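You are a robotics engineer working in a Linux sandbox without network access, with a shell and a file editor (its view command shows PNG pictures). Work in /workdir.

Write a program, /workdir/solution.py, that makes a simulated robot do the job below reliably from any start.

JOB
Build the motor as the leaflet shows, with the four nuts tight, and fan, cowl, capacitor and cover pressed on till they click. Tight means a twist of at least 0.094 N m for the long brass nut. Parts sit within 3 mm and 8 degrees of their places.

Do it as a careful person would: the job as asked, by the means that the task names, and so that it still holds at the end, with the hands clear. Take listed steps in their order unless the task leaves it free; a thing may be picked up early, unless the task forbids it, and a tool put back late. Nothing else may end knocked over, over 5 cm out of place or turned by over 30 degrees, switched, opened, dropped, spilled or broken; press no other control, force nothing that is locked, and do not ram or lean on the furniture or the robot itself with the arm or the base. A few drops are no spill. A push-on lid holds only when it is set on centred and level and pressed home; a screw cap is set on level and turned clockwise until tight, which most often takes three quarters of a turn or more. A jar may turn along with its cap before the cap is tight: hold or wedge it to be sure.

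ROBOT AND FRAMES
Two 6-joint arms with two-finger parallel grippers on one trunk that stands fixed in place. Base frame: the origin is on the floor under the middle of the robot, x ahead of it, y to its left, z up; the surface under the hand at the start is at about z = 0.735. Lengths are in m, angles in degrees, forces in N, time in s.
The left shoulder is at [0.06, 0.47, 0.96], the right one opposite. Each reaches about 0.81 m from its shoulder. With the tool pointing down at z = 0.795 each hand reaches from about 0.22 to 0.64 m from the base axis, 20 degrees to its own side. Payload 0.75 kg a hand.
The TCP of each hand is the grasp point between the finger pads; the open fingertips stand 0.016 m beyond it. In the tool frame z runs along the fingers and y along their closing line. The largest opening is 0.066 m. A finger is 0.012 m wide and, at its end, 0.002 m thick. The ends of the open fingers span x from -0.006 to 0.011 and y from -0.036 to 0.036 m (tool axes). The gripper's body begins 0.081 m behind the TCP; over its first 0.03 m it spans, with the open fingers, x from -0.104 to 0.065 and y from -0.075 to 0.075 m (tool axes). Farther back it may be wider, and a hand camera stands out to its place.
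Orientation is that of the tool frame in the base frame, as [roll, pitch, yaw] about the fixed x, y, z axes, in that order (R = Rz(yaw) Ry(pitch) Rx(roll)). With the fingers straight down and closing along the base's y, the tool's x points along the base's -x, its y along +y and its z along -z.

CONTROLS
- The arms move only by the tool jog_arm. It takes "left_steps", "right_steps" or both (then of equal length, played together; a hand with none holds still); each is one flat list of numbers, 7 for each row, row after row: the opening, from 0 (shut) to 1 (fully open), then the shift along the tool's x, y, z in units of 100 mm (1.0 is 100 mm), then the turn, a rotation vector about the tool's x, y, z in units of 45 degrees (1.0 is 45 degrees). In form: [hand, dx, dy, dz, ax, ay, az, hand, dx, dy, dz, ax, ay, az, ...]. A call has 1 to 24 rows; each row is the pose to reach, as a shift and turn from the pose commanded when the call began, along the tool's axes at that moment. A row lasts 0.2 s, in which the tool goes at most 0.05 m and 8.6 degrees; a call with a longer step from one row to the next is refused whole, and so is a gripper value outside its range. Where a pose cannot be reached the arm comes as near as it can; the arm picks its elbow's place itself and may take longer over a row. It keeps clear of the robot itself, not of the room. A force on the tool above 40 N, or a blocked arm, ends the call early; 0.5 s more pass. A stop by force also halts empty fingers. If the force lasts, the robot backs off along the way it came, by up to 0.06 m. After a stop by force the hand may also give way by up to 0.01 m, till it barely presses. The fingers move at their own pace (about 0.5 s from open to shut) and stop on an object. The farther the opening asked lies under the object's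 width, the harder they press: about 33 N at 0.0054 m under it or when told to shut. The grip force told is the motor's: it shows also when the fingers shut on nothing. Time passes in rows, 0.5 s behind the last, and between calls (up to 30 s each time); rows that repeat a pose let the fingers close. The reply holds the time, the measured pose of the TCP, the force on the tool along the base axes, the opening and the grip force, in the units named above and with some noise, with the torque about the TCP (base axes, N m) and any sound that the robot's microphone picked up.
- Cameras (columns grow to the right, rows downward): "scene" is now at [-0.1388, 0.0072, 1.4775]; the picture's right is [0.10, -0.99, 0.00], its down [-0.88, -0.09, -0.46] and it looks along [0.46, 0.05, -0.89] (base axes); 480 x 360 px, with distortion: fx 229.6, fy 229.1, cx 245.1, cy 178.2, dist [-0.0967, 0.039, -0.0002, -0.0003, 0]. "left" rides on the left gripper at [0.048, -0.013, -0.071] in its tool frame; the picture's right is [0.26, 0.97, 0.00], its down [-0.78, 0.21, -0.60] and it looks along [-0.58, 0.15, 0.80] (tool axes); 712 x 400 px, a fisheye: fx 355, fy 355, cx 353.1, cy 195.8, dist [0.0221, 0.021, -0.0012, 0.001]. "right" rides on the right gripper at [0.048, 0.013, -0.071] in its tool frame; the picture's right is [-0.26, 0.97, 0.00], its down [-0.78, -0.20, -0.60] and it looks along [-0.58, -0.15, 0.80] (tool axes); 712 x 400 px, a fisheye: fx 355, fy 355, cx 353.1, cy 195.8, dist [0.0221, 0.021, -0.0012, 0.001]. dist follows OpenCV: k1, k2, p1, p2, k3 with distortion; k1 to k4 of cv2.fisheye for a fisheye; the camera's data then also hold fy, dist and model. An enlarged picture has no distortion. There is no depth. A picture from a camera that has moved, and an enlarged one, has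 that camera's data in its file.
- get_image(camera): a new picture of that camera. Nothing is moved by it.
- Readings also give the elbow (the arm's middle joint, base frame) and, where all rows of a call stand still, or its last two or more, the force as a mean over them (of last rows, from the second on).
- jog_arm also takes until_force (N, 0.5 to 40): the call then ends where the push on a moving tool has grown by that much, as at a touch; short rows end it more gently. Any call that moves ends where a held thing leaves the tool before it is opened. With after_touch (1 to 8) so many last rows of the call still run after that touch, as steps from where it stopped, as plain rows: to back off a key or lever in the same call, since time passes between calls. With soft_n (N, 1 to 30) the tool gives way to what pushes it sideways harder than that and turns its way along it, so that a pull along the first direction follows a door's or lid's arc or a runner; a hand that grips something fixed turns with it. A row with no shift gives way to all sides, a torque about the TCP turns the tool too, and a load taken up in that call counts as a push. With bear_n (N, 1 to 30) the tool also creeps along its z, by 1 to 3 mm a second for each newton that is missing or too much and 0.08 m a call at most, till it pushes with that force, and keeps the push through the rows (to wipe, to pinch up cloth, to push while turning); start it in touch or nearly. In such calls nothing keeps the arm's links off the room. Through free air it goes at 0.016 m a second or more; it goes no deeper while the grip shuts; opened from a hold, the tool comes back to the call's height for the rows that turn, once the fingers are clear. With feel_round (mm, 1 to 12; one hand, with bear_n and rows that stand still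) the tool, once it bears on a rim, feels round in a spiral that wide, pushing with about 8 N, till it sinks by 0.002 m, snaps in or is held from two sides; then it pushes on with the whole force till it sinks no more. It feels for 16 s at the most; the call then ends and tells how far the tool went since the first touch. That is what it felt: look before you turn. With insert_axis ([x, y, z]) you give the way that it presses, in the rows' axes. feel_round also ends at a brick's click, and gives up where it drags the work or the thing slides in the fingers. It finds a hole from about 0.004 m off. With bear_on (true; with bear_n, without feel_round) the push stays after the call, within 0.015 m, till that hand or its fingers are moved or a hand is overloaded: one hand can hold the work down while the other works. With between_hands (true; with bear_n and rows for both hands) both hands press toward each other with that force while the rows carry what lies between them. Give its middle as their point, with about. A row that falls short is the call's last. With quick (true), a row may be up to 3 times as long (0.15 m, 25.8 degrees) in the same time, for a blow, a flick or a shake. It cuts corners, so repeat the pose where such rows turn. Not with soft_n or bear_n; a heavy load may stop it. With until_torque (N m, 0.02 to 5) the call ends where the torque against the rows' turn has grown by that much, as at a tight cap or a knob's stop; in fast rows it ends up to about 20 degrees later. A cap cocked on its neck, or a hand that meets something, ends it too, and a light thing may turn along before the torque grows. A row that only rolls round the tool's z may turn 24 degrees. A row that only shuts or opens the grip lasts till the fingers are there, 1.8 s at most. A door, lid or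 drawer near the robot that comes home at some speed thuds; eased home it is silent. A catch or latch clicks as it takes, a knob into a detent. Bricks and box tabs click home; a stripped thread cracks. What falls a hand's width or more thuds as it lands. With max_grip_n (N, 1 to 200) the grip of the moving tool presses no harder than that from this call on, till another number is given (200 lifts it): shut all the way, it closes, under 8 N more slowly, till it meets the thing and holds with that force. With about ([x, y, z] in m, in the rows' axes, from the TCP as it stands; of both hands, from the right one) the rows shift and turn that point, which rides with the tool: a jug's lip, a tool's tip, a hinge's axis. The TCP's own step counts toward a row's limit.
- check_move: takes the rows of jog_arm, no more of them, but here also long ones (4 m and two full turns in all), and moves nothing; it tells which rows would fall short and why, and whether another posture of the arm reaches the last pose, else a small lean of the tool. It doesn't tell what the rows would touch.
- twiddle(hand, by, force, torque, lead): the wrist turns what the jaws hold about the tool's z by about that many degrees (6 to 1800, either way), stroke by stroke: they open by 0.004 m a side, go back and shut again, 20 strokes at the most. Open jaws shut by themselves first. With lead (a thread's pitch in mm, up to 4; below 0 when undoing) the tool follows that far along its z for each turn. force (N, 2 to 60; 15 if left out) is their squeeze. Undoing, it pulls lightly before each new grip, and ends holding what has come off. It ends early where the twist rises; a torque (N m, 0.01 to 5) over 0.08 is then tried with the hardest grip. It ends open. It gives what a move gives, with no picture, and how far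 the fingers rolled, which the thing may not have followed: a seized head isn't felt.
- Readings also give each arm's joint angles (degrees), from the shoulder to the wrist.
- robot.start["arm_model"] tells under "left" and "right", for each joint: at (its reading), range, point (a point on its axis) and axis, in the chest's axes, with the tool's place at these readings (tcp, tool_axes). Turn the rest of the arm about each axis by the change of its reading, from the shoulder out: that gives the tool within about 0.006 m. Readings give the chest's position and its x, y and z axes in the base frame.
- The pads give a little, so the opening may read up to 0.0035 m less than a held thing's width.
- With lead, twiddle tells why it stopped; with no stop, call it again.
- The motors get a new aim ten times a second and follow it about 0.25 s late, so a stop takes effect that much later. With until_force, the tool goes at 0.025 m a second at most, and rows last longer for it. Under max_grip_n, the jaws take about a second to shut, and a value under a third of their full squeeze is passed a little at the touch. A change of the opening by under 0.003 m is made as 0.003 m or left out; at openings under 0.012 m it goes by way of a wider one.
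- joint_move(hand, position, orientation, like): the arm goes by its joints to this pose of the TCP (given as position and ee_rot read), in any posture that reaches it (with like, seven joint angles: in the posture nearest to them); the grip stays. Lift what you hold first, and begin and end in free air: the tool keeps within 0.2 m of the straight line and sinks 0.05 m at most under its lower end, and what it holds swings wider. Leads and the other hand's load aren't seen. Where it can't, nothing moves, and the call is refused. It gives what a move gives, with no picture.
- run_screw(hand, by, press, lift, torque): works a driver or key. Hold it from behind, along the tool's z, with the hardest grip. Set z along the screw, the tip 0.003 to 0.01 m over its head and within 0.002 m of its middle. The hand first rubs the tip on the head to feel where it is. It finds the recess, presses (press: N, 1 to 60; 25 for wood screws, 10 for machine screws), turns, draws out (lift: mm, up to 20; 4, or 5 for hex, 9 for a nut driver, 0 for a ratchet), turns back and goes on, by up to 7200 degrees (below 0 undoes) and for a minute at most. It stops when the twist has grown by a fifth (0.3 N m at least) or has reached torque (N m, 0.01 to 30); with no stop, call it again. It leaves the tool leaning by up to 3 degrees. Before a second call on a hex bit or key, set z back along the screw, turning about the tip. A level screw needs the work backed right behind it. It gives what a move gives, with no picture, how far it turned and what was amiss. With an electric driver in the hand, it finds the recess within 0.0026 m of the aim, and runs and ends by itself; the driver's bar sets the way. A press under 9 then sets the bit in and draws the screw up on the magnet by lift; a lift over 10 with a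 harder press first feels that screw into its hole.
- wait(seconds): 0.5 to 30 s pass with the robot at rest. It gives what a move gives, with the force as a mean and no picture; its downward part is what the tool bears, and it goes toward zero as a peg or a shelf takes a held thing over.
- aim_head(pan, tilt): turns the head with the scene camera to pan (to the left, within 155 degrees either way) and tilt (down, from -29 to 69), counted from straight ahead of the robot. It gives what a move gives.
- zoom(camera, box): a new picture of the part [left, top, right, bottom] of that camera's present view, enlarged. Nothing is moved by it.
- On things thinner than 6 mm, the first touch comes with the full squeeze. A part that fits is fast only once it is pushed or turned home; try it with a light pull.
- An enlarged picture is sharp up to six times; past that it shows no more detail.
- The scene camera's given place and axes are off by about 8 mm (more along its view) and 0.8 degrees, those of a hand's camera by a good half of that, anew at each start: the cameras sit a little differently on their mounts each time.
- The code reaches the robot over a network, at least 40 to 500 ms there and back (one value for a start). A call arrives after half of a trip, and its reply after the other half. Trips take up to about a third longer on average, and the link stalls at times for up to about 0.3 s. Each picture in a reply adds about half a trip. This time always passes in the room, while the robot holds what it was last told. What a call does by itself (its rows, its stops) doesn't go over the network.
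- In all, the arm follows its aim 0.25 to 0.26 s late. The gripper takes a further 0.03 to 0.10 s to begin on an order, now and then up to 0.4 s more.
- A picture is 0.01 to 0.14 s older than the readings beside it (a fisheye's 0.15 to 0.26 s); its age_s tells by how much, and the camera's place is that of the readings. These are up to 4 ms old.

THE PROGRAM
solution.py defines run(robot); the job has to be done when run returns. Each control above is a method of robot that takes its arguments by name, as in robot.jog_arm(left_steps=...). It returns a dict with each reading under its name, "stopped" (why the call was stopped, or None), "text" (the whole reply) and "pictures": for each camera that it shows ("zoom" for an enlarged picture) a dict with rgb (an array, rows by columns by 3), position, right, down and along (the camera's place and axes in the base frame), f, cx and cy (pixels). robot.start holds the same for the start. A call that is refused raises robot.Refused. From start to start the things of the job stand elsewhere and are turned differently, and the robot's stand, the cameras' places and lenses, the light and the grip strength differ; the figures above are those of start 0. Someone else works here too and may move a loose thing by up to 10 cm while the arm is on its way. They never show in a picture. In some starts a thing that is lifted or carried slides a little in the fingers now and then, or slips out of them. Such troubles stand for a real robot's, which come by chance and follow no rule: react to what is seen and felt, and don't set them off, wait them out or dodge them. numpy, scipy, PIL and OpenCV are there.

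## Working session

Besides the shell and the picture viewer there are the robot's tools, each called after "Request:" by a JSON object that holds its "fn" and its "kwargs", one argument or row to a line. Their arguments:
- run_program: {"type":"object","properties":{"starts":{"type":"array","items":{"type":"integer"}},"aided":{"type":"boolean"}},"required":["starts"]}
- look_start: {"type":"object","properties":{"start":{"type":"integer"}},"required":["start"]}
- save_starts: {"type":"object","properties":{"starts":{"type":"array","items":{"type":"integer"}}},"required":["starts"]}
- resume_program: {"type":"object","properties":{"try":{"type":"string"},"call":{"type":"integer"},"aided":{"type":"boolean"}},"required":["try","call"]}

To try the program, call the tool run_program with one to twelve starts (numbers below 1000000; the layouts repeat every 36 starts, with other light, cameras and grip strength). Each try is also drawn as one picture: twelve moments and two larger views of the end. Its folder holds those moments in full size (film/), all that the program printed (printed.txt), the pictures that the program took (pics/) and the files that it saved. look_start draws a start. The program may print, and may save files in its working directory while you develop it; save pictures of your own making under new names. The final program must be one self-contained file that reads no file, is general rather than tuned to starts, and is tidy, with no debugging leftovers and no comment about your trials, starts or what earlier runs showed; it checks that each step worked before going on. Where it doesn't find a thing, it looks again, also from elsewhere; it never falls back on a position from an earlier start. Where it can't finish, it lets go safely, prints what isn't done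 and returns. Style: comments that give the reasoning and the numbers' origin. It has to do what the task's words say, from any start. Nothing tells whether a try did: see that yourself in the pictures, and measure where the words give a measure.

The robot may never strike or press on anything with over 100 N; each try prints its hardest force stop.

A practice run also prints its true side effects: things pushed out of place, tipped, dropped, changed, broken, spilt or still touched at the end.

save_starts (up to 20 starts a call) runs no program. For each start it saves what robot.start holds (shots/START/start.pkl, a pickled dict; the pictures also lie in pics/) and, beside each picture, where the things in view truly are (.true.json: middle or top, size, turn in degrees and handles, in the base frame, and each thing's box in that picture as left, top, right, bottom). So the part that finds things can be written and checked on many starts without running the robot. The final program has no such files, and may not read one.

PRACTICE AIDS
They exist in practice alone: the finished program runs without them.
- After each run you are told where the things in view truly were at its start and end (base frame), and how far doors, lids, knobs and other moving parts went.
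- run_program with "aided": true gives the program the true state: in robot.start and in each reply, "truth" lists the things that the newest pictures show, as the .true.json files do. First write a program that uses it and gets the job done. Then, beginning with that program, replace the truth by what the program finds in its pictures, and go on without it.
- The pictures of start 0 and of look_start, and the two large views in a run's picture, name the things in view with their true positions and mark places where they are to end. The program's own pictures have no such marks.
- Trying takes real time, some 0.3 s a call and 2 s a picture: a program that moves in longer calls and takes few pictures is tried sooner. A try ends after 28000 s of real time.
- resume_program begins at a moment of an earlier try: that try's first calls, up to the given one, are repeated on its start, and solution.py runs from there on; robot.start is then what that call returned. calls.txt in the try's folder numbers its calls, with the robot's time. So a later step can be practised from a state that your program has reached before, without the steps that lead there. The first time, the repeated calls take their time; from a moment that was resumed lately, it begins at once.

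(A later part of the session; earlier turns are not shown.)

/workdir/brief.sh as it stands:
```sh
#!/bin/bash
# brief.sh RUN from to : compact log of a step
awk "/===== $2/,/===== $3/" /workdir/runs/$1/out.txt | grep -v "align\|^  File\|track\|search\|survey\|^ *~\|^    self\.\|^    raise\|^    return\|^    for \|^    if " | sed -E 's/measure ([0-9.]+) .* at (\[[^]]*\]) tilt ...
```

View /workdir/tmp/m.png

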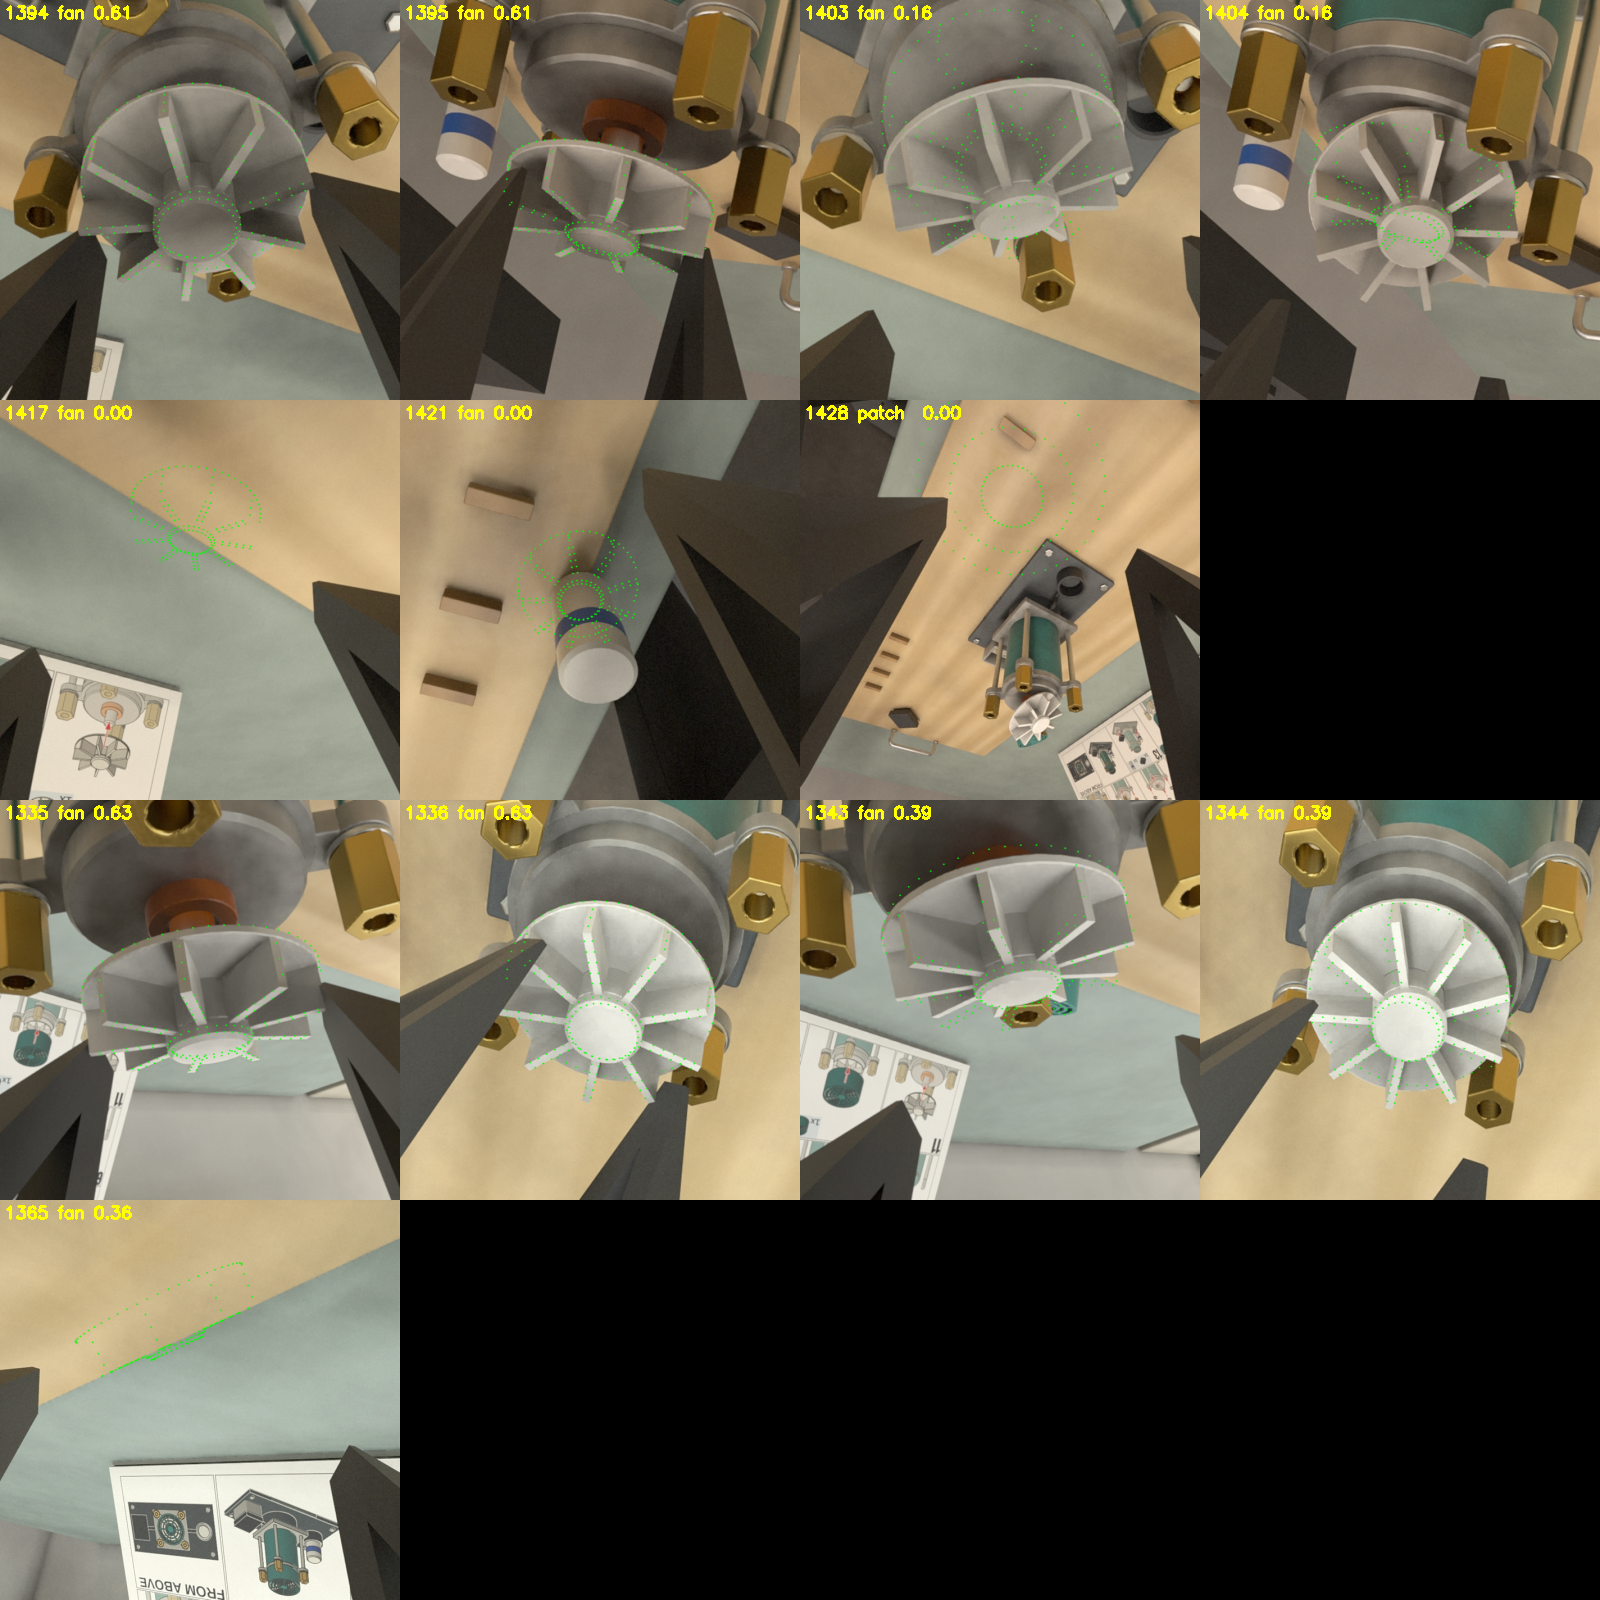

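```bash
cd /workdir; for d in runs/022_start* runs/020_start*; do echo "## ${d##*/}: $(awk '/===== fan/{f=1} /===== cowl/{f=0} f' $d/out.txt | grep -v 'align\|track\|search\|survey\|locate' | sed -e 's/measure \([0-9.]*\) .* at \(\[[^]]*\]\) tilt \([0-9.]*\)/m\1\2t\3/' -e 's/sink \(\[[^]]*\]\) short \([-0-9.]*\) \[.*, \(.*\)\]/S\1F\3/' -e 's/press \([0-9]*\) .*/P\1/' -e 's/plan t=[0-9]* fan/plan/' -e 's/grip.*width/w/' -e 's/! jog_arm//' | tr -s ' ' | tr '\n' '|' | sed 's/.*carry/carry/' | cut -c1-520)"; done
```

```text
## 022_start32: carry fan right lean 10 head 43 cost 0.4| m0.52[ 1.72 5.31 173.93]t0.1| m0.51[ 1.74 5.32 173.94]t0.0| m0.61[ -0.35 0.42 144.33]t1.3| S[ 1.14 1.93 140.57]F7.2| S[ 1.56 1.9 139.45]F9.6| S[ 1.46 1.8 139.35]F7.1| m0.16[ 0.13 0.07 133.17]t0.1| t=2498 the fan has not stayed in its place| t=2561 no fan is to be seen| t=2652 no fan is to be seen| t=2741 no fan is to be seen| t=2820 no fan is to be seen| t=2895 no fan is to be seen|FAILED fan Trouble('no fan is to be seen')|Traceback (most recent call last):| File "solution
## 022_start33: carry fan right lean 20 head 49 cost 0.3| m0.54[ -2.27 1.62 171.24]t0.0| m0.55[ -2.26 1.62 171.24]t0.0| m0.59[ 0.83 0.65 147.06]t0.2| m0.59[ 0.83 0.65 147.06]t0.2| m0.62[ -0.41 -0.5 147.09]t0.1| S[ -0.17 -0.18 141.91]F0.8| S[ -0.46 -0.4 136.81]F1.4| m0.64[ 0.17 -0.56 134.15]t0.1| touch t=2399 fan right lean 25 head 52 cost 0.7| S[ 0.48 1.91 135.46]F4.8| S[ 0.75 2.19 135.18]F10.5| P6| P12| {'heard': 'snap'}| P18|
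## 022_start34: carry fan right lean 20 head 46 cost 0.0| m0.59[ -2.03 -0.91 172.98]t0.6| m0.58[ -2.03 -0.91 172.98]t0.6| m0.56[ 0.43 0.51 146.2 ]t0.5| m0.56[ 0.43 0.51 146.2 ]t0.5| S[ 1.77 1.17 141.89]F4.0| S[ 2.33 1.95 140.37]F5.7| S[ 2.24 1.95 138.57]F7.1| m0.37[ -0.18 0.16 138.87]t6.0| touch t=2669 fan right lean 20 head 45 cost 0.5| S[ 1.1 0.56 139.47]F4.4| S[ 2.51 2.34 138.92]F9.6| P6| P12| {'heard': 'snap'}| P18|
## 022_start35: carry fan right lean 20 head 46 cost 0.0| m0.50[ 1.8 -1.92 171.72]t1.0| m0.51[ 1.77 -1.93 171.72]t1.0| m0.57[ 0.11 -0.1 144.96]t1.1| m0.58[ 0.11 -0.1 144.96]t1.1| S[ 1.83 1.08 141.15]F4.6| S[ 2.43 1.87 139.45]F4.8| S[ 2.42 1.98 137.85]F4.3| m0.32[ 0.19 -0.21 136.98]t4.3| touch t=2420 fan right lean 20 head 45 cost 0.7| S[ 1.32 1.3 139.16]F7.5| P6| P12| {'heard': 'snap'}| P18|
## 022_start56: carry fan right lean 5 head 46 cost 0.0| m0.54[ -2.13 -3.09 168.7 ]t1.3| m0.54[ -2.13 -3.09 168.7 ]t1.3| m0.63[ 0.49 -0.17 145.36]t0.6| S[ 0.53 -0.37 140.46]F0.5| S[ 0.72 0.09 137.57]F0.5| m0.62[ -0.48 -0.59 133.98]t0.2| touch t=2826 fan right lean 5 head 45 cost 0.0| S[ 1.39 0.06 134.74]F4.8| S[ 1.96 0.7 134.61]F10.7| P6| P12| {'heard': 'snap'}| P18|
## 022_start57: carry fan left lean 50 head 32 cost 1.9| m0.58[ 0.11 -2.04 173.31]t1.1| m0.59[ 0.1 -2.06 173.31]t1.1| m0.73[ 0.42 -0.63 146.12]t0.9| S[ 0.47 -0.08 139.97]F1.3| S[ 0.26 -0.02 137.14]F2.2| m0.65[ -0.02 -0.19 134.06]t0.1| touch t=2768 fan left lean 15 head -39 cost 0.3| S[ 1.57 -1.64 135.45]F4.9| P6| P12| {'heard': 'snap'}| P18|
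## 022_start59: carry fan right lean 20 head 50 cost 0.0| m0.63[ -2.74 1.39 172.99]t0.2| m0.62[ 0.51 0.08 145.51]t0.4| S[ 1.43 0.85 141.62]F1.6| S[ 1.89 1.4 141.12]F8.6| m0.33[ 0.3 0.35 140.26]t2.7| touch t=2786 fan left lean 25 head -53 cost 0.7| S[ 0.22 -2.09 140.32]F2.7| S[ -0.39 -1.99 135.22]F3.3| S[ 0.32 -3.01 134.83]F6.8| P6| P12| {'heard': 'snap'}| P18|
## 022_start62: carry fan right lean 20 head 51 cost 0.9| m0.53[ -0.23 1.5 173.93]t2.0| m0.53[ -0.23 1.5 173.93]t2.0| m0.42[ -0.13 -0.36 147.33]t1.2| m0.63[ 0.11 -0.12 146.98]t0.1| S[ 0.4 -0.5 140.56]F1.2| S[ 0.13 -0.55 137.87]F1.6| m0.63[ 0.07 0.03 134.23]t0.0| touch t=2295 fan right lean 25 head 52 cost 0.7| S[ 0.3 0.21 135.73]F4.5| S[ 1.09 1.34 135.45]F5.9| P6| P12| {'heard': 'snap'}| P18|
## 022_start63: carry fan right lean 10 head 45 cost 0.3| m0.49[ -1. 3.39 173.38]t0.2| m0.49[ -0.97 3.39 173.35]t0.1| m0.60[ -0.24 0.77 146.46]t1.6| m0.60[ -0.24 0.77 146.46]t1.6| S[ 0.09 0.87 140.76]F3.1| S[ 0.38 0.55 136.46]F1.3| m0.67[ 0.34 0.18 134.1 ]t0.2| touch t=2558 fan right lean 15 head 53 cost 0.3| S[ 0.64 0.46 135.24]F3.4| S[ 1.13 0.93 134.83]F10.5| P6| P12| P18| {'heard': 'snap'}| P24|
## 022_start64: carry fan right lean 5 head 39 cost 0.0| m0.62[ 1.35 3.77 173.23]t1.1| m0.62[ -0.4 0.16 145.81]t0.2| S[ -0.22 0.18 138.71]F0.6| S[ -0.86 -0.24 136.31]F0.8| m0.58[ 0.48 0.27 134.03]t0.4| touch t=2505 fan right lean 5 head 39 cost 0.0| S[ 1.02 -0.1 134.97]F6.2| S[ 1.21 -0.05 134.76]F12.0| P6| P12| {'heard': 'snap'}| P18|
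## 022_start65: carry fan right lean 0 head 84 cost 0.1| m0.60[ 1.11 0.15 171.25]t1.7| m0.57[ 0.1 0.22 146.51]t1.6| m0.57[ 0.1 0.22 146.51]t1.6| S[ 0.23 0.79 140.81]F2.8| S[ 0.64 0.22 137.7 ]F1.1| m0.62[ 0.39 -0.29 134.1 ]t0.2| touch t=2768 fan right lean 5 head 47 cost 0.0| S[ 1.02 1.29 134.97]F4.3| S[ 1.41 1.55 134.65]F10.3| P6| P12| {'heard': 'snap'}| P18|
## 022_start74: carry fan right lean 40 head 53 cost 0.0| m0.62[ -0.44 3.49 174.87]t0.1| m0.64[ 1.06 0.47 146.73]t0.1| m0.63[ 0.48 0.35 146.32]t0.0| S[ 0.2 1.06 140.88]F1.9| S[ 1.2 1.82 140.91]F8.7| m0.39[ 0.34 0.46 138.93]t4.5| t=2474 the fan has not stayed in its place| plan left lean 40 head -69 cost 4.3| t=2486 the fan is not where it was| t=2571 no fan is to be seen| t=2660 no fan is to be seen| t=2755 no fan is to be seen| t=2846 no fan is to be seen|FAILED fan Trouble('no fan is to be seen')|Traceback (most recent call last
## 020_start20: carry fan right lean 5 head 47 cost 0.0| m0.52[ -5.94 -0.1 171.64]t0.9| m0.52[ -6.1 -0.19 171.72]t1.4| m0.53[ 0.07 0.11 146.43]t0.8| m0.53[ 0.07 0.11 146.43]t0.8| S[ 0.36 0.23 140.83]F3.6| S[ -0.7 -0.54 135.84]F1.6| m0.62[ 0.04 0.6 134.27]t0.3| touch t=1989 fan right lean 5 head 46 cost 0.0| S[ 0.4 0.72 135.39]F9.2| S[ 0.64 0.75 135.29]F11.7| P6| P12| {'heard': 'snap'}| P18|
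## 020_start21: carry fan left lean 50 head 38 cost 1.8| m0.63[ -1.95 0.26 168.41]t0.6| m0.68[ -0.1 0.1 146.77]t1.2| S[ 0.7 1.12 141.1 ]F1.5| S[ 0.89 1.14 138.34]F2.2| m0.58[ -0.26 0.74 134.03]t0.2| touch t=2412 fan left lean 10 head -39 cost 0.2| S[ 2.12 -1.3 135.07]F9.3| P6| P12| {'heard': 'snap'}| P18|
## 020_start22: carry fan right lean 20 head 51 cost 0.0| m0.58[ 2.76 -0.08 169.8 ]t0.3| m0.58[ 2.76 -0.08 169.8 ]t0.3| m0.64[ -0.2 -0.55 145.02]t0.3| S[ 0.39 -0.01 140.45]F1.0| S[ 0.13 -0.43 135.49]F0.2| m0.64[ 0.19 0.23 133.92]t0.1| touch t=2468 fan right lean 20 head 46 cost 0.5| S[ 1.14 0.99 135.25]F2.6| S[ 1.67 1.53 134.82]F10.1| P6| P12| {'heard': 'snap'}| P18|
## 020_start23: carry fan right lean 20 head 55 cost 0.0| m0.59[ -3.53 -2.59 172.6 ]t0.6| m0.59[ -3.53 -2.58 172.6 ]t0.5| m0.64[ -0.24 0.51 146.59]t0.1| S[ 0.23 1.26 141.21]F2.4| S[ 0.8 1.32 140.52]F8.5| m0.67[ -0.35 -0.04 134.09]t0.1| touch t=2476 fan right lean 25 head 53 cost 0.7| S[ 1.13 0.5 134.96]F4.9| S[ 1.51 1.08 134.97]F5.6| S[ 1.76 1.41 134.77]F8.6| P6| P12| P18| {'heard': 'snap'}| P24|
## 020_start24: carry fan right lean 30 head 52 cost 0.0| m0.57[ -4.64 0.4 168.99]t0.3| m0.58[ -4.64 0.4 168.99]t0.3| m0.61[ -0.89 0.2 142.08]t0.7| m0.61[ -0.58 0.26 145.2 ]t0.1| S[ -0.34 -0.14 140.92]F2.2| S[ -0.47 -0.13 136.21]F1.1| m0.63[ -0.4 0.81 134.06]t0.2| touch t=2842 fan right lean 25 head 52 cost 0.7| S[ 0.14 0.77 135.14]F4.2| S[ 0.73 1.31 134.87]F8.6| P6| P12| {'heard': 'snap'}| P18|
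## 020_start25: carry fan right lean 0 head 52 cost 0.0| m0.56[ -3.63 -0.78 169.98]t1.0| m0.56[ -3.65 -0.78 169.99]t1.1| m0.61[ -0.15 0.21 146.33]t0.6| S[ 0.08 0.51 140.71]F1.6| S[ -0.02 0.3 137.42]F1.2| m0.62[ -0.46 0.11 134.15]t0.3| touch t=2320 fan right lean 0 head 53 cost 0.0| S[ 0.14 0.46 135.13]F8.4| P6| P12| {'heard': 'snap'}| P18|
## 020_start26: carry fan right lean 20 head 51 cost 0.1| m0.64[ -3.34 0.36 172.57]t0.2| m0.64[ -0.57 0.55 147.22]t0.1| S[ 0.16 1.2 141.03]F3.2| S[ -0.04 0.44 136.67]F1.1| m0.64[ -0.07 0.18 134.18]t0.0| touch t=2904 fan right lean 25 head 52 cost 0.7| S[ -0.56 1.29 135.53]F3.4| S[ 0.04 1.92 135.15]F10.9| P6| P12| {'heard': 'snap'}| P18|
## 020_start27: carry fan right lean 10 head 46 cost 0.5| m0.58[ -2.39 0.62 172.73]t1.4| m0.58[ -2.4 0.61 172.74]t1.4| m0.61[ 0.22 0.35 145.77]t0.6| S[ 0.17 -0.01 140.47]F1.5| S[ 0.15 -0.03 136.96]F0.7| m0.65[ 0.31 -0. 134.12]t0.2| touch t=1956 fan right lean 15 head 46 cost 0.3| S[ 0.84 1.23 135.32]F3.6| S[ 1.38 1.82 135.11]F7.7| P6| P12| {'heard': 'snap'}| P18|
## 020_start28: carry fan right lean 5 head 37 cost 0.0| m0.53[ -0.72 1.95 175.24]t0.8| m0.53[ -0.74 1.94 175.25]t0.9| m0.65[ 0.41 0.57 145.99]t0.4| S[ 1.09 0.71 141.09]F2.8| S[ 1.24 1.58 140.7 ]F7.9| m0.62[ -0.23 0.6 134.1 ]t0.1| touch t=2577 fan right lean 5 head 37 cost 0.0| S[ 0.38 0.88 135.44]F8.9| P6| P12| {'heard': 'snap'}| P18|
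## 020_start29: carry fan right lean 0 head 84 cost 0.1| m0.63[ 3.89 0.02 171.97]t1.4| m0.66[ -0.12 -0.03 146.27]t0.1| S[ 0. 0.15 140.47]F3.3| S[ 0.11 0.24 137.16]F1.0| m0.65[ 0.32 0.09 134.1 ]t0.3| touch t=3568 fan right lean 5 head 46 cost 0.0| S[ 1.37 0.19 135.41]F6.1| P6| P12| {'heard': 'snap'}| P18|
## 020_start30: carry fan right lean 40 head 55 cost 0.2| m0.64[ -0.25 -0.48 172.55]t0.1| m0.49[ -0.02 0.16 146.45]t0.3| m0.49[ -0.02 0.16 146.45]t0.3| S[ -0.41 0.71 142.38]F2.2| S[ 0.47 1.55 142.15]F5.2| S[ 1. 1.81 141.89]F11.0| m0.62[ 0.02 0.11 134.05]t0.1| touch t=2380 fan left lean 5 head -38 cost 0.0| S[ 1.24 -0.49 135.99]F6.0| S[ 1.89 -1.12 135.69]F11.1| P6| P12| P18| {'heard': 'snap'}| P24|
## 020_start31: carry fan left lean 25 head -54 cost 0.0| m0.59[ -0.57 -1.25 170.23]t0.0| m0.59[ -0.57 -1.25 170.23]t0.0| m0.66[ -0.59 0.03 146.79]t0.1| S[ -0.29 -0.26 141.25]F2.1| S[ -0.05 -0.35 136.84]F0.7| m0.67[ -0.47 -0.02 134.14]t0.1| touch t=2349 fan left lean 15 head -53 cost 0.3| S[ 1.83 -2.03 135.13]F4.3| S[ 1.99 -2.16 134.93]F9.4| P6| P12| {'heard': 'snap'}| P18|
```

```bash
cd /workdir; for d in runs/022_start*; do echo "${d##*/}: $(awk '/=====/{s=$2} /heard/{match($0,/heard.: .[a-z ,]*/); printf "%s:%s ", s, substr($0,RSTART+9,RLENGTH-9)} /nut done/{printf "n%s ",$4}' $d/out.txt)"; done; ./brief.sh 022_start35 capacitor zzz 1500 | cut -c1-1500; ./brief.sh 022_start57 fan cowl 700 | cut -c1-700
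```

```text
022_start32: n38 n7 n38 n37 n1 n2 n1 n1 n1 cowl:snap cover:snap capacitor:snap 
022_start33: n38 n7 n37 n37 n1 n1 n1 fan:snap cowl:snap cover:snap capacitor:snap 
022_start34: n38 n8 n38 n37 n1 n1 n1 fan:snap cowl:snap cover:snap capacitor:snap 
022_start35: n38 n8 n37 n37 n2 n4 n1 n1 n1 fan:snap cowl:snap cover:snap capacitor:snap 
022_start56: n37 n7 n37 n37 n1 n1 n1 fan:snap cowl:snap cover:snap capacitor:snap 
022_start57: n38 n8 n37 n37 n1 n1 n1 fan:snap cowl:snap cover:snap capacitor:snap 
022_start59: n37 n8 n37 n37 n1 n1 n1 fan:snap cowl:snap cover:snap capacitor:snap 
022_start62: n37 n7 n37 n37 n1 n1 n1 fan:snap cowl:snap cover:snap capacitor:snap 
022_start63: n37 n7 n37 n37 n1 n1 n1 fan:snap cowl:snap cover:snap capacitor:snap 
022_start64: n38 n7 n37 n37 n1 n1 n1 fan:snap cowl:snap cover:snap capacitor:snap 
022_start65: n38 n8 n37 n38 n1 n1 n1 fan:snap cowl:snap cover:snap capacitor:snap 
022_start74: n37 n7 n37 n37 n1 n1 n1 cowl:snap cover:snap capacitor:snap 
===== capacitor t=2597 call 1448
plan t=2597 capacitor left lean 50 head -105 cost 6.5|L [(0.85)] [-0.1 0.2 -0.3] at [ -88.9 -141.0 -0.3] tilt 0.2
plan t=2607 capacitor left lean 50 head -105 cost 6.5|G [-0.5 -0.0 -0.7] w 23.6 force 19.2|m 0.8 [ -95.6 -136.5 22.3] 1.2
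carry capacitor left lean 50 head -105 cost 2.2|m 0.7 [-4.4 71.5 59.3] 0.0|m 0.8 [-0.7 71.3 30.7] 0.2|m 0.8 [ 0.3 72.4 30.3] 0.5|sink [ 3.8 71.0 28.6] s4.2 F0.6 0.0 1.2|sink [ 3.6 70.0 27.3] s9.0 F-1.5 3.1 5.3|m 0.7 [-6.3 73.6 49.6] 0.7|m 0.8 [-0.1 71.7 30.2] 0.5|sink [ 3.2 69.9 28.6] s4.3 F0.6 -0.2 -0.5|sink [ 3. 69.8 27.4] s9.2 F-6.4 6.8 7.6|m 0.7 [-4.0 73.5 53.7] 1.2|m 0.5 [ 1.4 71.2 30.3] 0.9|m 0.5 [ 1.4 71.2 30.3] 0.9|sink [ 4. 69.6 27.1] s2.8 F-0.8 1.5 1.8|sink [ 4.0 68.2 27.0] s8.7 F-4.7 4.3 5.9|m 0.7 [-2.7 71.1 54.4] 0.5|m 0.8 [-0.3 71.9 31.1] 0.7|sink [ 1.4 71.1 29.4] s4.2 F0.6 -0.5 0.4|sink [ 0.4 71.1 25.5] s6.4 F-5.8 5.7 6.3|sink [ 0.7 69.7 25.5] s6.0 F-8.6 7.2 10.7|m 0.6 [-5.6 74.1 52. ] 2.5|m 0.7 [-0.0 72.5 31.1] 0.4|sink [ 1.5 72.5 27.4] s2.3 F-2.2 1.3 1.9|sink [ 0.4 71.3 24.9] s3.5 F-7.3 4.6 5.5|m 0.4 [-2.9 73.9 52.9] 1.2|m 0.4 [-3.0 73.9 52.9] 1.4|m 0.8 [ 0.3 71.6 31.2] 1.9|sink [ 1.6 71.1 26.9 ] s1.6 F-2.4 1.9 0.0|sink [ 1.6 70.0 26.7] s5.9 F-4.0 4.1 4.9|m 0.6 [-1.5 72.3 54.3] 2.0|m 0.8 [ 0.4 72.7 30.0] 0.4|sink [ 2.7 71.5 28.7] s4.7 F0.0 0.0 1.2|sink [ 1.8 70.6 26.7] s8.7 F-3.0 3.5 4.6|m 0.6 [-4.3 72.6 53.6] 0.7|m 0.7 [ 0.2 72.0 31.3] 0.6|sink [ 1.9 71.2 27.9] s2.5 F-1.5 0.7 1.0|sink [ 1.7 70.5 26.5] s7.2 F-7.6 5.3 5.9|m 0.7 [-3.1 72.2 53.3] 1.2
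t=2788 the capacitor does not go in|m 0.7 [-4.0 72.1 53.6] 2.0
carry capacitor left lean 50 head -105 cost 2.7|m 0.5 [ 0.4 72.7 59.7] 1.0|m 0.5 [ 0.4 72.7 59.7] 1.0|m 0.6 [-0.1 72.4 30.6] 0.2|sink [ 1.7 71.1 27.1] s2.5 F-1.7 0.6 1.4|sink [ 1.7 70.1 27.2] s8.6 F-7.8 5.4 6.0|m 0.7 [-3.7 72.1 54.1] 1.0|m 0.6 [-0.4 72.3 31.2] 0.3|sink [ 0.8 72.8 27.8] s2.6 F-3.0 1.8 0.9|sink [-0.1 72.0 21.6] s2.4 F-5.4 5.0 3.2|sink [-0.3 70.8 21.5] s5.9 F-7.3 6.3 6.7|m 0.7 [ 0.3 71.8 13.9] 3.3
touch t=2827 capacitor left lean 20 head -45 cost 0.6|sink [-0.2 71.1 13.7] s0.7 F1.2 0.0 2.0|sink [ 1.6 69.5 12.9 ] s5.2 F-2.5 2.3 4.8|sink [ 2.9 66.8 11.9] s10.2 F-0.3 0.1 8.3|press 6 [ 1.0 -4.0 3.9] [4.1, -5.0, 8.6]|! jog_arm {'heard': 'snap'}|press 12 [-0.9 -2.4 -0.8] [4.4, -4.3, 10.5]|spri 156, bear 229, stat 303, roto 385, bear 449, shie 501, wash 736, nuts 2233, ring 2294, fan 2447, cowl 2520, cove 2597, capa 2867|calls 1650 real 7951 cpu 259|
===== fan t=2643 call 1381
plan t=2643 fan left lean 50 head 36 cost 4.6|L [(0.42), (0.33), (0.3), (0.3)] [-1.4 -0.4 0.7] at [156.8 45.8 -0.9 ] tilt 23.8
t=2655 the fan is not where it was
plan t=2669 fan left lean 50 head 36 cost 4.6|L [(0.41), (0.32), (0.27), (0.29)] [-0.8 -0.7 -0.2] at [157.4 45.6 -1.8] tilt 24.3
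t=2675 the fan is not where it was
plan t=2689 fan left lean 50 head 36 cost 4.6|L [(0.4), (0.31), (0.26), (0.31)] [-1.0 -0.5 0.6] at [157.1 45.8 -0.9] tilt 23.6
t=2694 the fan is not where it was
plan t=2709 fan left lean 50 head 36 cost 4.6|L [(0.66), (0.45), (0.53)] [-1.2 -0.6 -0.7] at [157.0 45.6 -2.4] tilt 26.1
plan t=2713 fan left lean 50 head 36 cost 5.2|G [-0.3 -1.2 -1.1 ] w 47.7 force 19.4|m 0.6 [152.2 52.0 26.8] 27.8
carry fan left lean 50 head 32 cost 1.9|m 0.5 [ 0.1 -2.0 173.3] 1.1|m 0.5 [ 0.1 -2.0 173.3] 1.1|m 0.7 [ 0.4 -0.6 146.1] 0.9|sink [ 0.4 -0.0 139.9] s-0.2 F0.6 -0.3 1.3|sink [ 0.2 -0.0 137.1] s-0.4 F0.4 -1.6 2.2|m 0.6 [ -0.0 -0.1 134.0] 0.1
touch t=2768 fan left lean 15 head -39 cost 0.3|sink [ 1.5 -1.6 135.4] s3.6 F0.7 -0.3 4.9|press 6 [ 1.8 -1.5 1.8] [-4.5, 4.7, 7.4]|press 12 [ 1.8 -1.9 1.6] [-3.8, 3.3, 14.3]|! jog_arm {'heard': 'snap'}|press 18 [ 0.9 -1.0 0.5] [-1.8, 0.9, 19.6]|===== cowl t=2805 call 1483|
```

View /workdir/runs/022_start57/film.png

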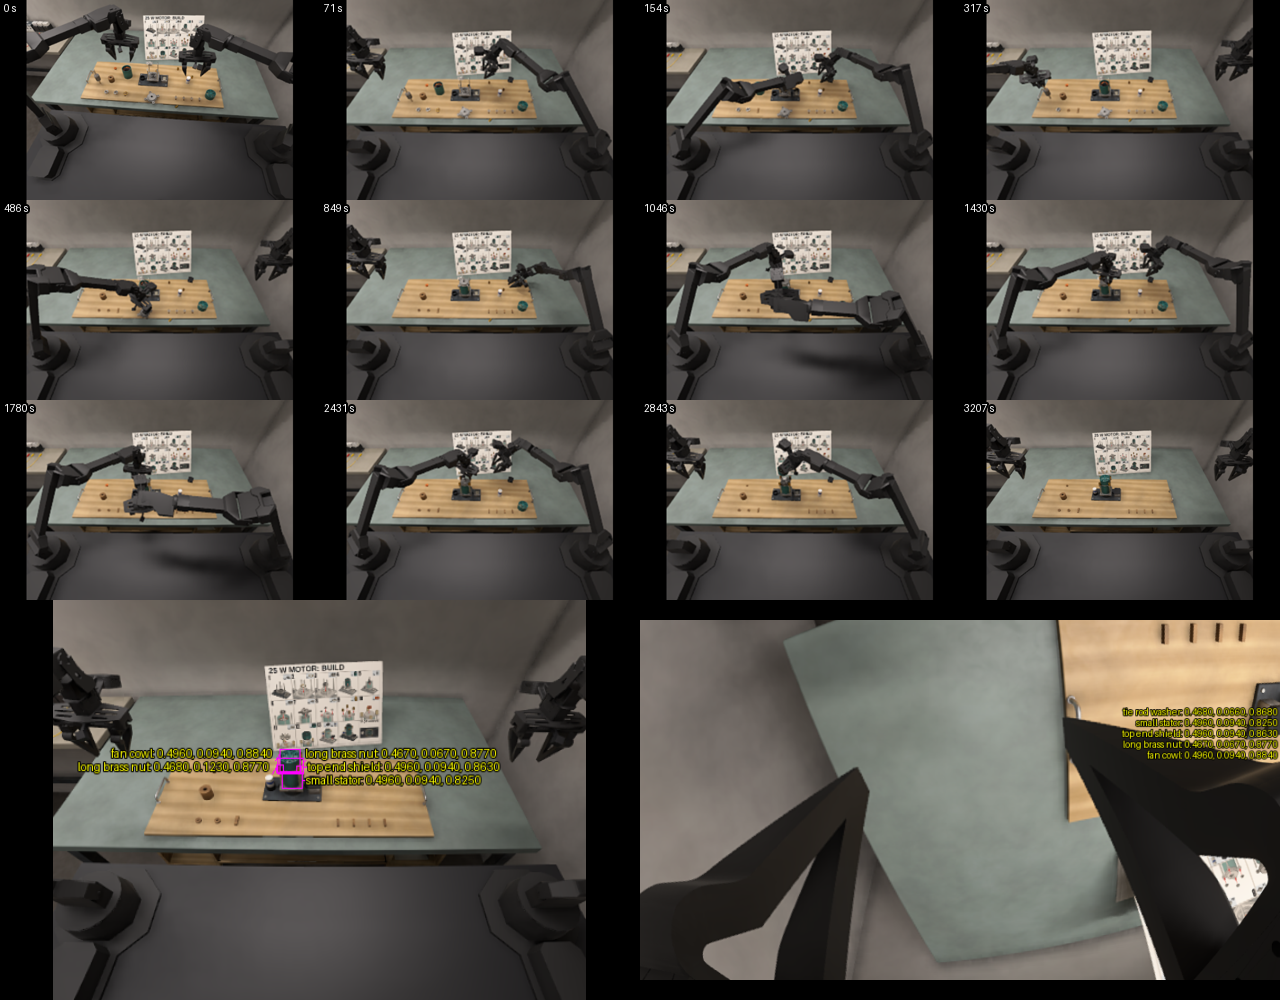

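```bash
cd /workdir; ./brief.sh 022_start65 rotor "top end" 900 | cut -c1-900; echo; ./brief.sh 022_start59 nuts slinger 600 | grep -v stroke | grep -B3 -A3 "shifted" | cut -c1-600; ./brief.sh 022_start59 fan cowl 500 | cut -c1-500 | head -8; python3 showv.py 022_start57 4 400 | tr ' ' '\n' | grep fan | tr '\n' ' '
```

```text
===== rotor t=398 call 199
plan t=398 rotor left lean 45 head -53 cost 4.3|L [(0.83)] [ 0.9 -0.0 -0.4] at [ 66.4 358.0 -0.6] tilt 0.2
plan t=415 rotor left lean 45 head -53 cost 4.3|G [ 0.5 0.1 -0.7] w 9.2 force 32.9|m 0.7 [ 69.5 353.5 32.0] 1.5
carry rotor left lean 45 head -53 cost 0.9|m 0.7 [ 0.8 -3.2 99.4] 2.0
t=461 something is in the left hand's way|m 0.7 [-1.5 -0.5 83.5] 0.8
carry rotor left lean 45 head -53 cost 0.6|m 0.7 [ 2.2 -3.9 99.3 ] 2.5|m 0.7 [-0.3 -0.8 62.6] 1.6|m 0.6 [ 0.0 -0.8 61.9] 1.4|sink [-1.0 -2.2 55.3] s-0.6 F-0.7 -0.3 -0.6|sink [ 1.2 -3.6 54.5] s5.1 F-0.4 0.3 1.9|sink [ 0.9 -2.0 44.3] s0.9 F1.6 -1.8 -1.0|sink [ 1. -2. 39.1] s0.8 F1.4 -1.7 -0.7|sink [ 1.1 -2.0 33.0] s-0.1 F0.3 -0.9 -0.3|sink [ 1.0 -2.1 26.2] s-0.7 F1.3 -0.3 -0.8|sink [ 0.6 -2.3 19.7] s-0.5 F0.5 -1.1 -1.6|sink [ 0.9 -2.1 18.0] s1.2 F1.3 -1.7 0.0|sink [ 0.9 -2.0 15.2] s0.4 F-0.5 0.8 0.9|m 0.7 [-0.2 -0.5 17.2] 0.1|===== upper bearing t=534 call 279
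plan t=534 bearing right lean 25 head 45 cost 0.7|L [(0.87)] [-0.4 0.2 0.1 ] at [-125.4 220.2 6.1 ] tilt 0.1
plan t=550 bearing right lean 25 head 45 cost 0.7|G [-5.4 -3.4 -4.6] w 6.3 force 32.7
t=569 the fingers missed the bearing
plan t=592 bearing right lean 25 head 45 cost 0.9|L [(0.32), (0.2), (0.22), (0.65)] [-0.0 0.0 2.3] at [-129.9 222.9 8.4] tilt 37.0
plan t=601 bearing right lean 45 head 135 cost 4.0|G [-3.6 -4.1 -3.8] w 0.0 force 25.9
t=619 the fingers missed the bearing
plan t=652 bearing right lean 25 head 45 cost 0.9|L [(0.86)] [-0.0 0.1 0.1] at [-84.4 214.9 0.1] tilt 0.2
plan t=665 bearing right lean 25 head 45 cost 0.9|G [-0.9 0.7 -0.9] w 24.1 force 33.0|m 0.8 [-84.6 214.8 30.1] 0.3
carry bearing right lean 25 head 45 cost 0.0|m 0.7 [ 2.9 -2.6 172.2] 0.8|m 0.8 [-0.4 -0.5 17.2] 0.0|m 0.7 [ -0.5 -1.3 147.3] 0.3|sink [ -0.5 -1.3 142.4] s1.1 F-0.3 -0.4 1.9|sink [ -0.4 -0.9 136.0] s-0.4 F2.1 1.5 2.0|sink [ -0.5 -1.0 131.1] s1.1 F0.7 0.5 1.2|sink [ -0.5 -0.9 125.0] s-0.1 F0.9 0.5 2.0|sink [ -0.6 -0.9 116.8] s-2.2 F-0.2 0.1 1.7|sink [ -0.8 -0.7 112.3] s1.5 F0.5 0.6 0.9|sink [ -0.9 -0.6 107.0] s0.7 F0.6 0.9 1.2|sink [ -0.7 -0.6 103.2] s0.4 F0.0 -0.4 2.6|m 0.7 [ -0.4 -0.7 102.9] 0.5|===== top end shield t=719 call 384|

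plan t=1985 nut right lean -70 head -68 cost 2.9|L [(0.89)] [-0.0 -2.5 -0.2] at [-115.5 5.2 6.2] tilt 89.9
plan t=2000 nut right lean -70 head -68 cost 2.9|G [-0.2 -0.9 -1.1 ] w 13.8 force 32.9|m 0.8 [-113.5 5.4 37.5] 90.6
carry nut right lean -70 head -66 cost 2.5|m 0.8 [ 25.6 -30.9 163.6] 0.0|m 0.4 [ 27.5 -26.8 133.5] 0.4|m 0.4 [ 27.4 -26.7 133.5] 0.2|m 0.4 [ 27.9 -28.0 135.3] 1.3|m 0.5 [ 27.7 -28.2 135.2] 2.2|sink [ 29.4 -27.7 132.0] s2.7 F-0.9 -0.2 1.2|sink [ 29.4 -26.6 131.7] s7.4 F-5.1 -1.5 4.1|m 0.4 [ 27.5 -29.7 162.0] 1.4|m 0.4 [ 27.2 -29.9 162.1] 1.7
t=2061 the nut has shifted in the fingers|m 0.5 [ 27.2 -30.7 164.1] 1.9|m 0.5 [ 27.4 -31.0 164.6] 1.6
carry nut right lean -70 head -63 cost 2.3|m 0.4 [ 24.7 -27.7 161.7 ] 0.7|m 0.5 [ 25.4 -27.6 161.7] 2.7
t=2065 the nut has shifted in the fingers|m 0.8 [ 25.3 -27.2 161.1] 3.7
carry nut right lean -70 head -31 cost 11.6 -> spot [-120. 0.] lying True tilt 90|m 0.9 [-112.8 -3.8 32.8] 88.6|sink [-114.7 -2.0 6.5] s0.4 F-0.9 -3.6 2.1|sink [-114.1 -0.9 6.8] s2.8 F-1.3 -3.3 4.1|sink [-112.9 0.7 6.6] s5.4 F-2.3 -3.1 7.2
plan t=2097 nut right lean -70 head -68 cost 3.5|L [(0.8)] [ 1.2 1.2 -0.1] at [-110.9 -3.2 6.2] tilt 89.8
plan t=2102 nut right lean -70 head -68 cost 3.4|G [-0.6 0.1 -1.2] w 13.8 force 32.7|m 0.9 [-110.7 -1.5 37.1] 89.4
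===== fan t=2599 call 1354
plan t=2599 fan right lean 20 head 52 cost 0.8|L [(0.67), (0.57), (0.52)] [-0.1 0.1 -0.1] at [ -32.1 -188.0 -0.2] tilt 0.2
plan t=2608 fan right lean 20 head 52 cost 0.8|G [-1.8 -0.5 -1.7] w 47.6 force 19.3|! jog_arm {'stopped in row 7 (right hand)': 'the held thing left the tool; the commanded pose is now the measured one'}
t=2626 the fan has slipped out of the fingers
plan t=2635 fan right lean 20 head 52 cost 0.8|L [(0.66), (0.58), (0.45)] [-0.4 0.1 -0.1 ] at [ -31.8 -185.4 -0.1] tilt 0.1
plan t=2643 fan right lean 20 head 52 cost 0.8|G [-1.3 -0.5 -0.5] w 47.6 force 19.8|m 0.6 [ -33.5 -181.5 28.8 ] 0.2
carry fan right lean 20 head 50 cost 0.0|m 0.6 [ -2.7 1.3 172.9] 0.2|m 0.6 [ 0.5 0.0 145.5] 0.4|sink [ 1.4 0.8 141.6] s2.1 F0.4 0.7 1.6|sink [ 1.8 1.4 141.1] s3.6 F0.3 -0.4 8.6|m 0.3 [ 0.3 0.3 140.2] 2.7
touch t=2786 fan left lean 25 head -53 cost 0.7|sink [ 0.2 -2.0 140.3] s-0.3 F1.2 -1.4 2.7|sink [ -0.3 -1.9 135.2] s0.9 F-0.3 -0.3 3.3|sink [ 0.3 -3.0 134.8] s3.1 F0.2 0.1 6.8|press 6 [-0.2 -3.2 1.4] [-0.8, 2.1, 9.6]|press 12 [-0.6 -3.0 1.2] [-1.4, 2.8, 13.2]|! jog_arm {'heard': 'snap'}|press 18 [-1.1 -2.9 0.3] [2.6, -1.2, 19.9]|===== cowl t=2825 call 1469|
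1385:fan 1396:fan 1400:fan 1411:fan 1414:fan 1425:fan 1427:fan 1437:fan 1443:fan 1444:fan 1454:fan 1455:fan 1461:fan 1462:fan 
```

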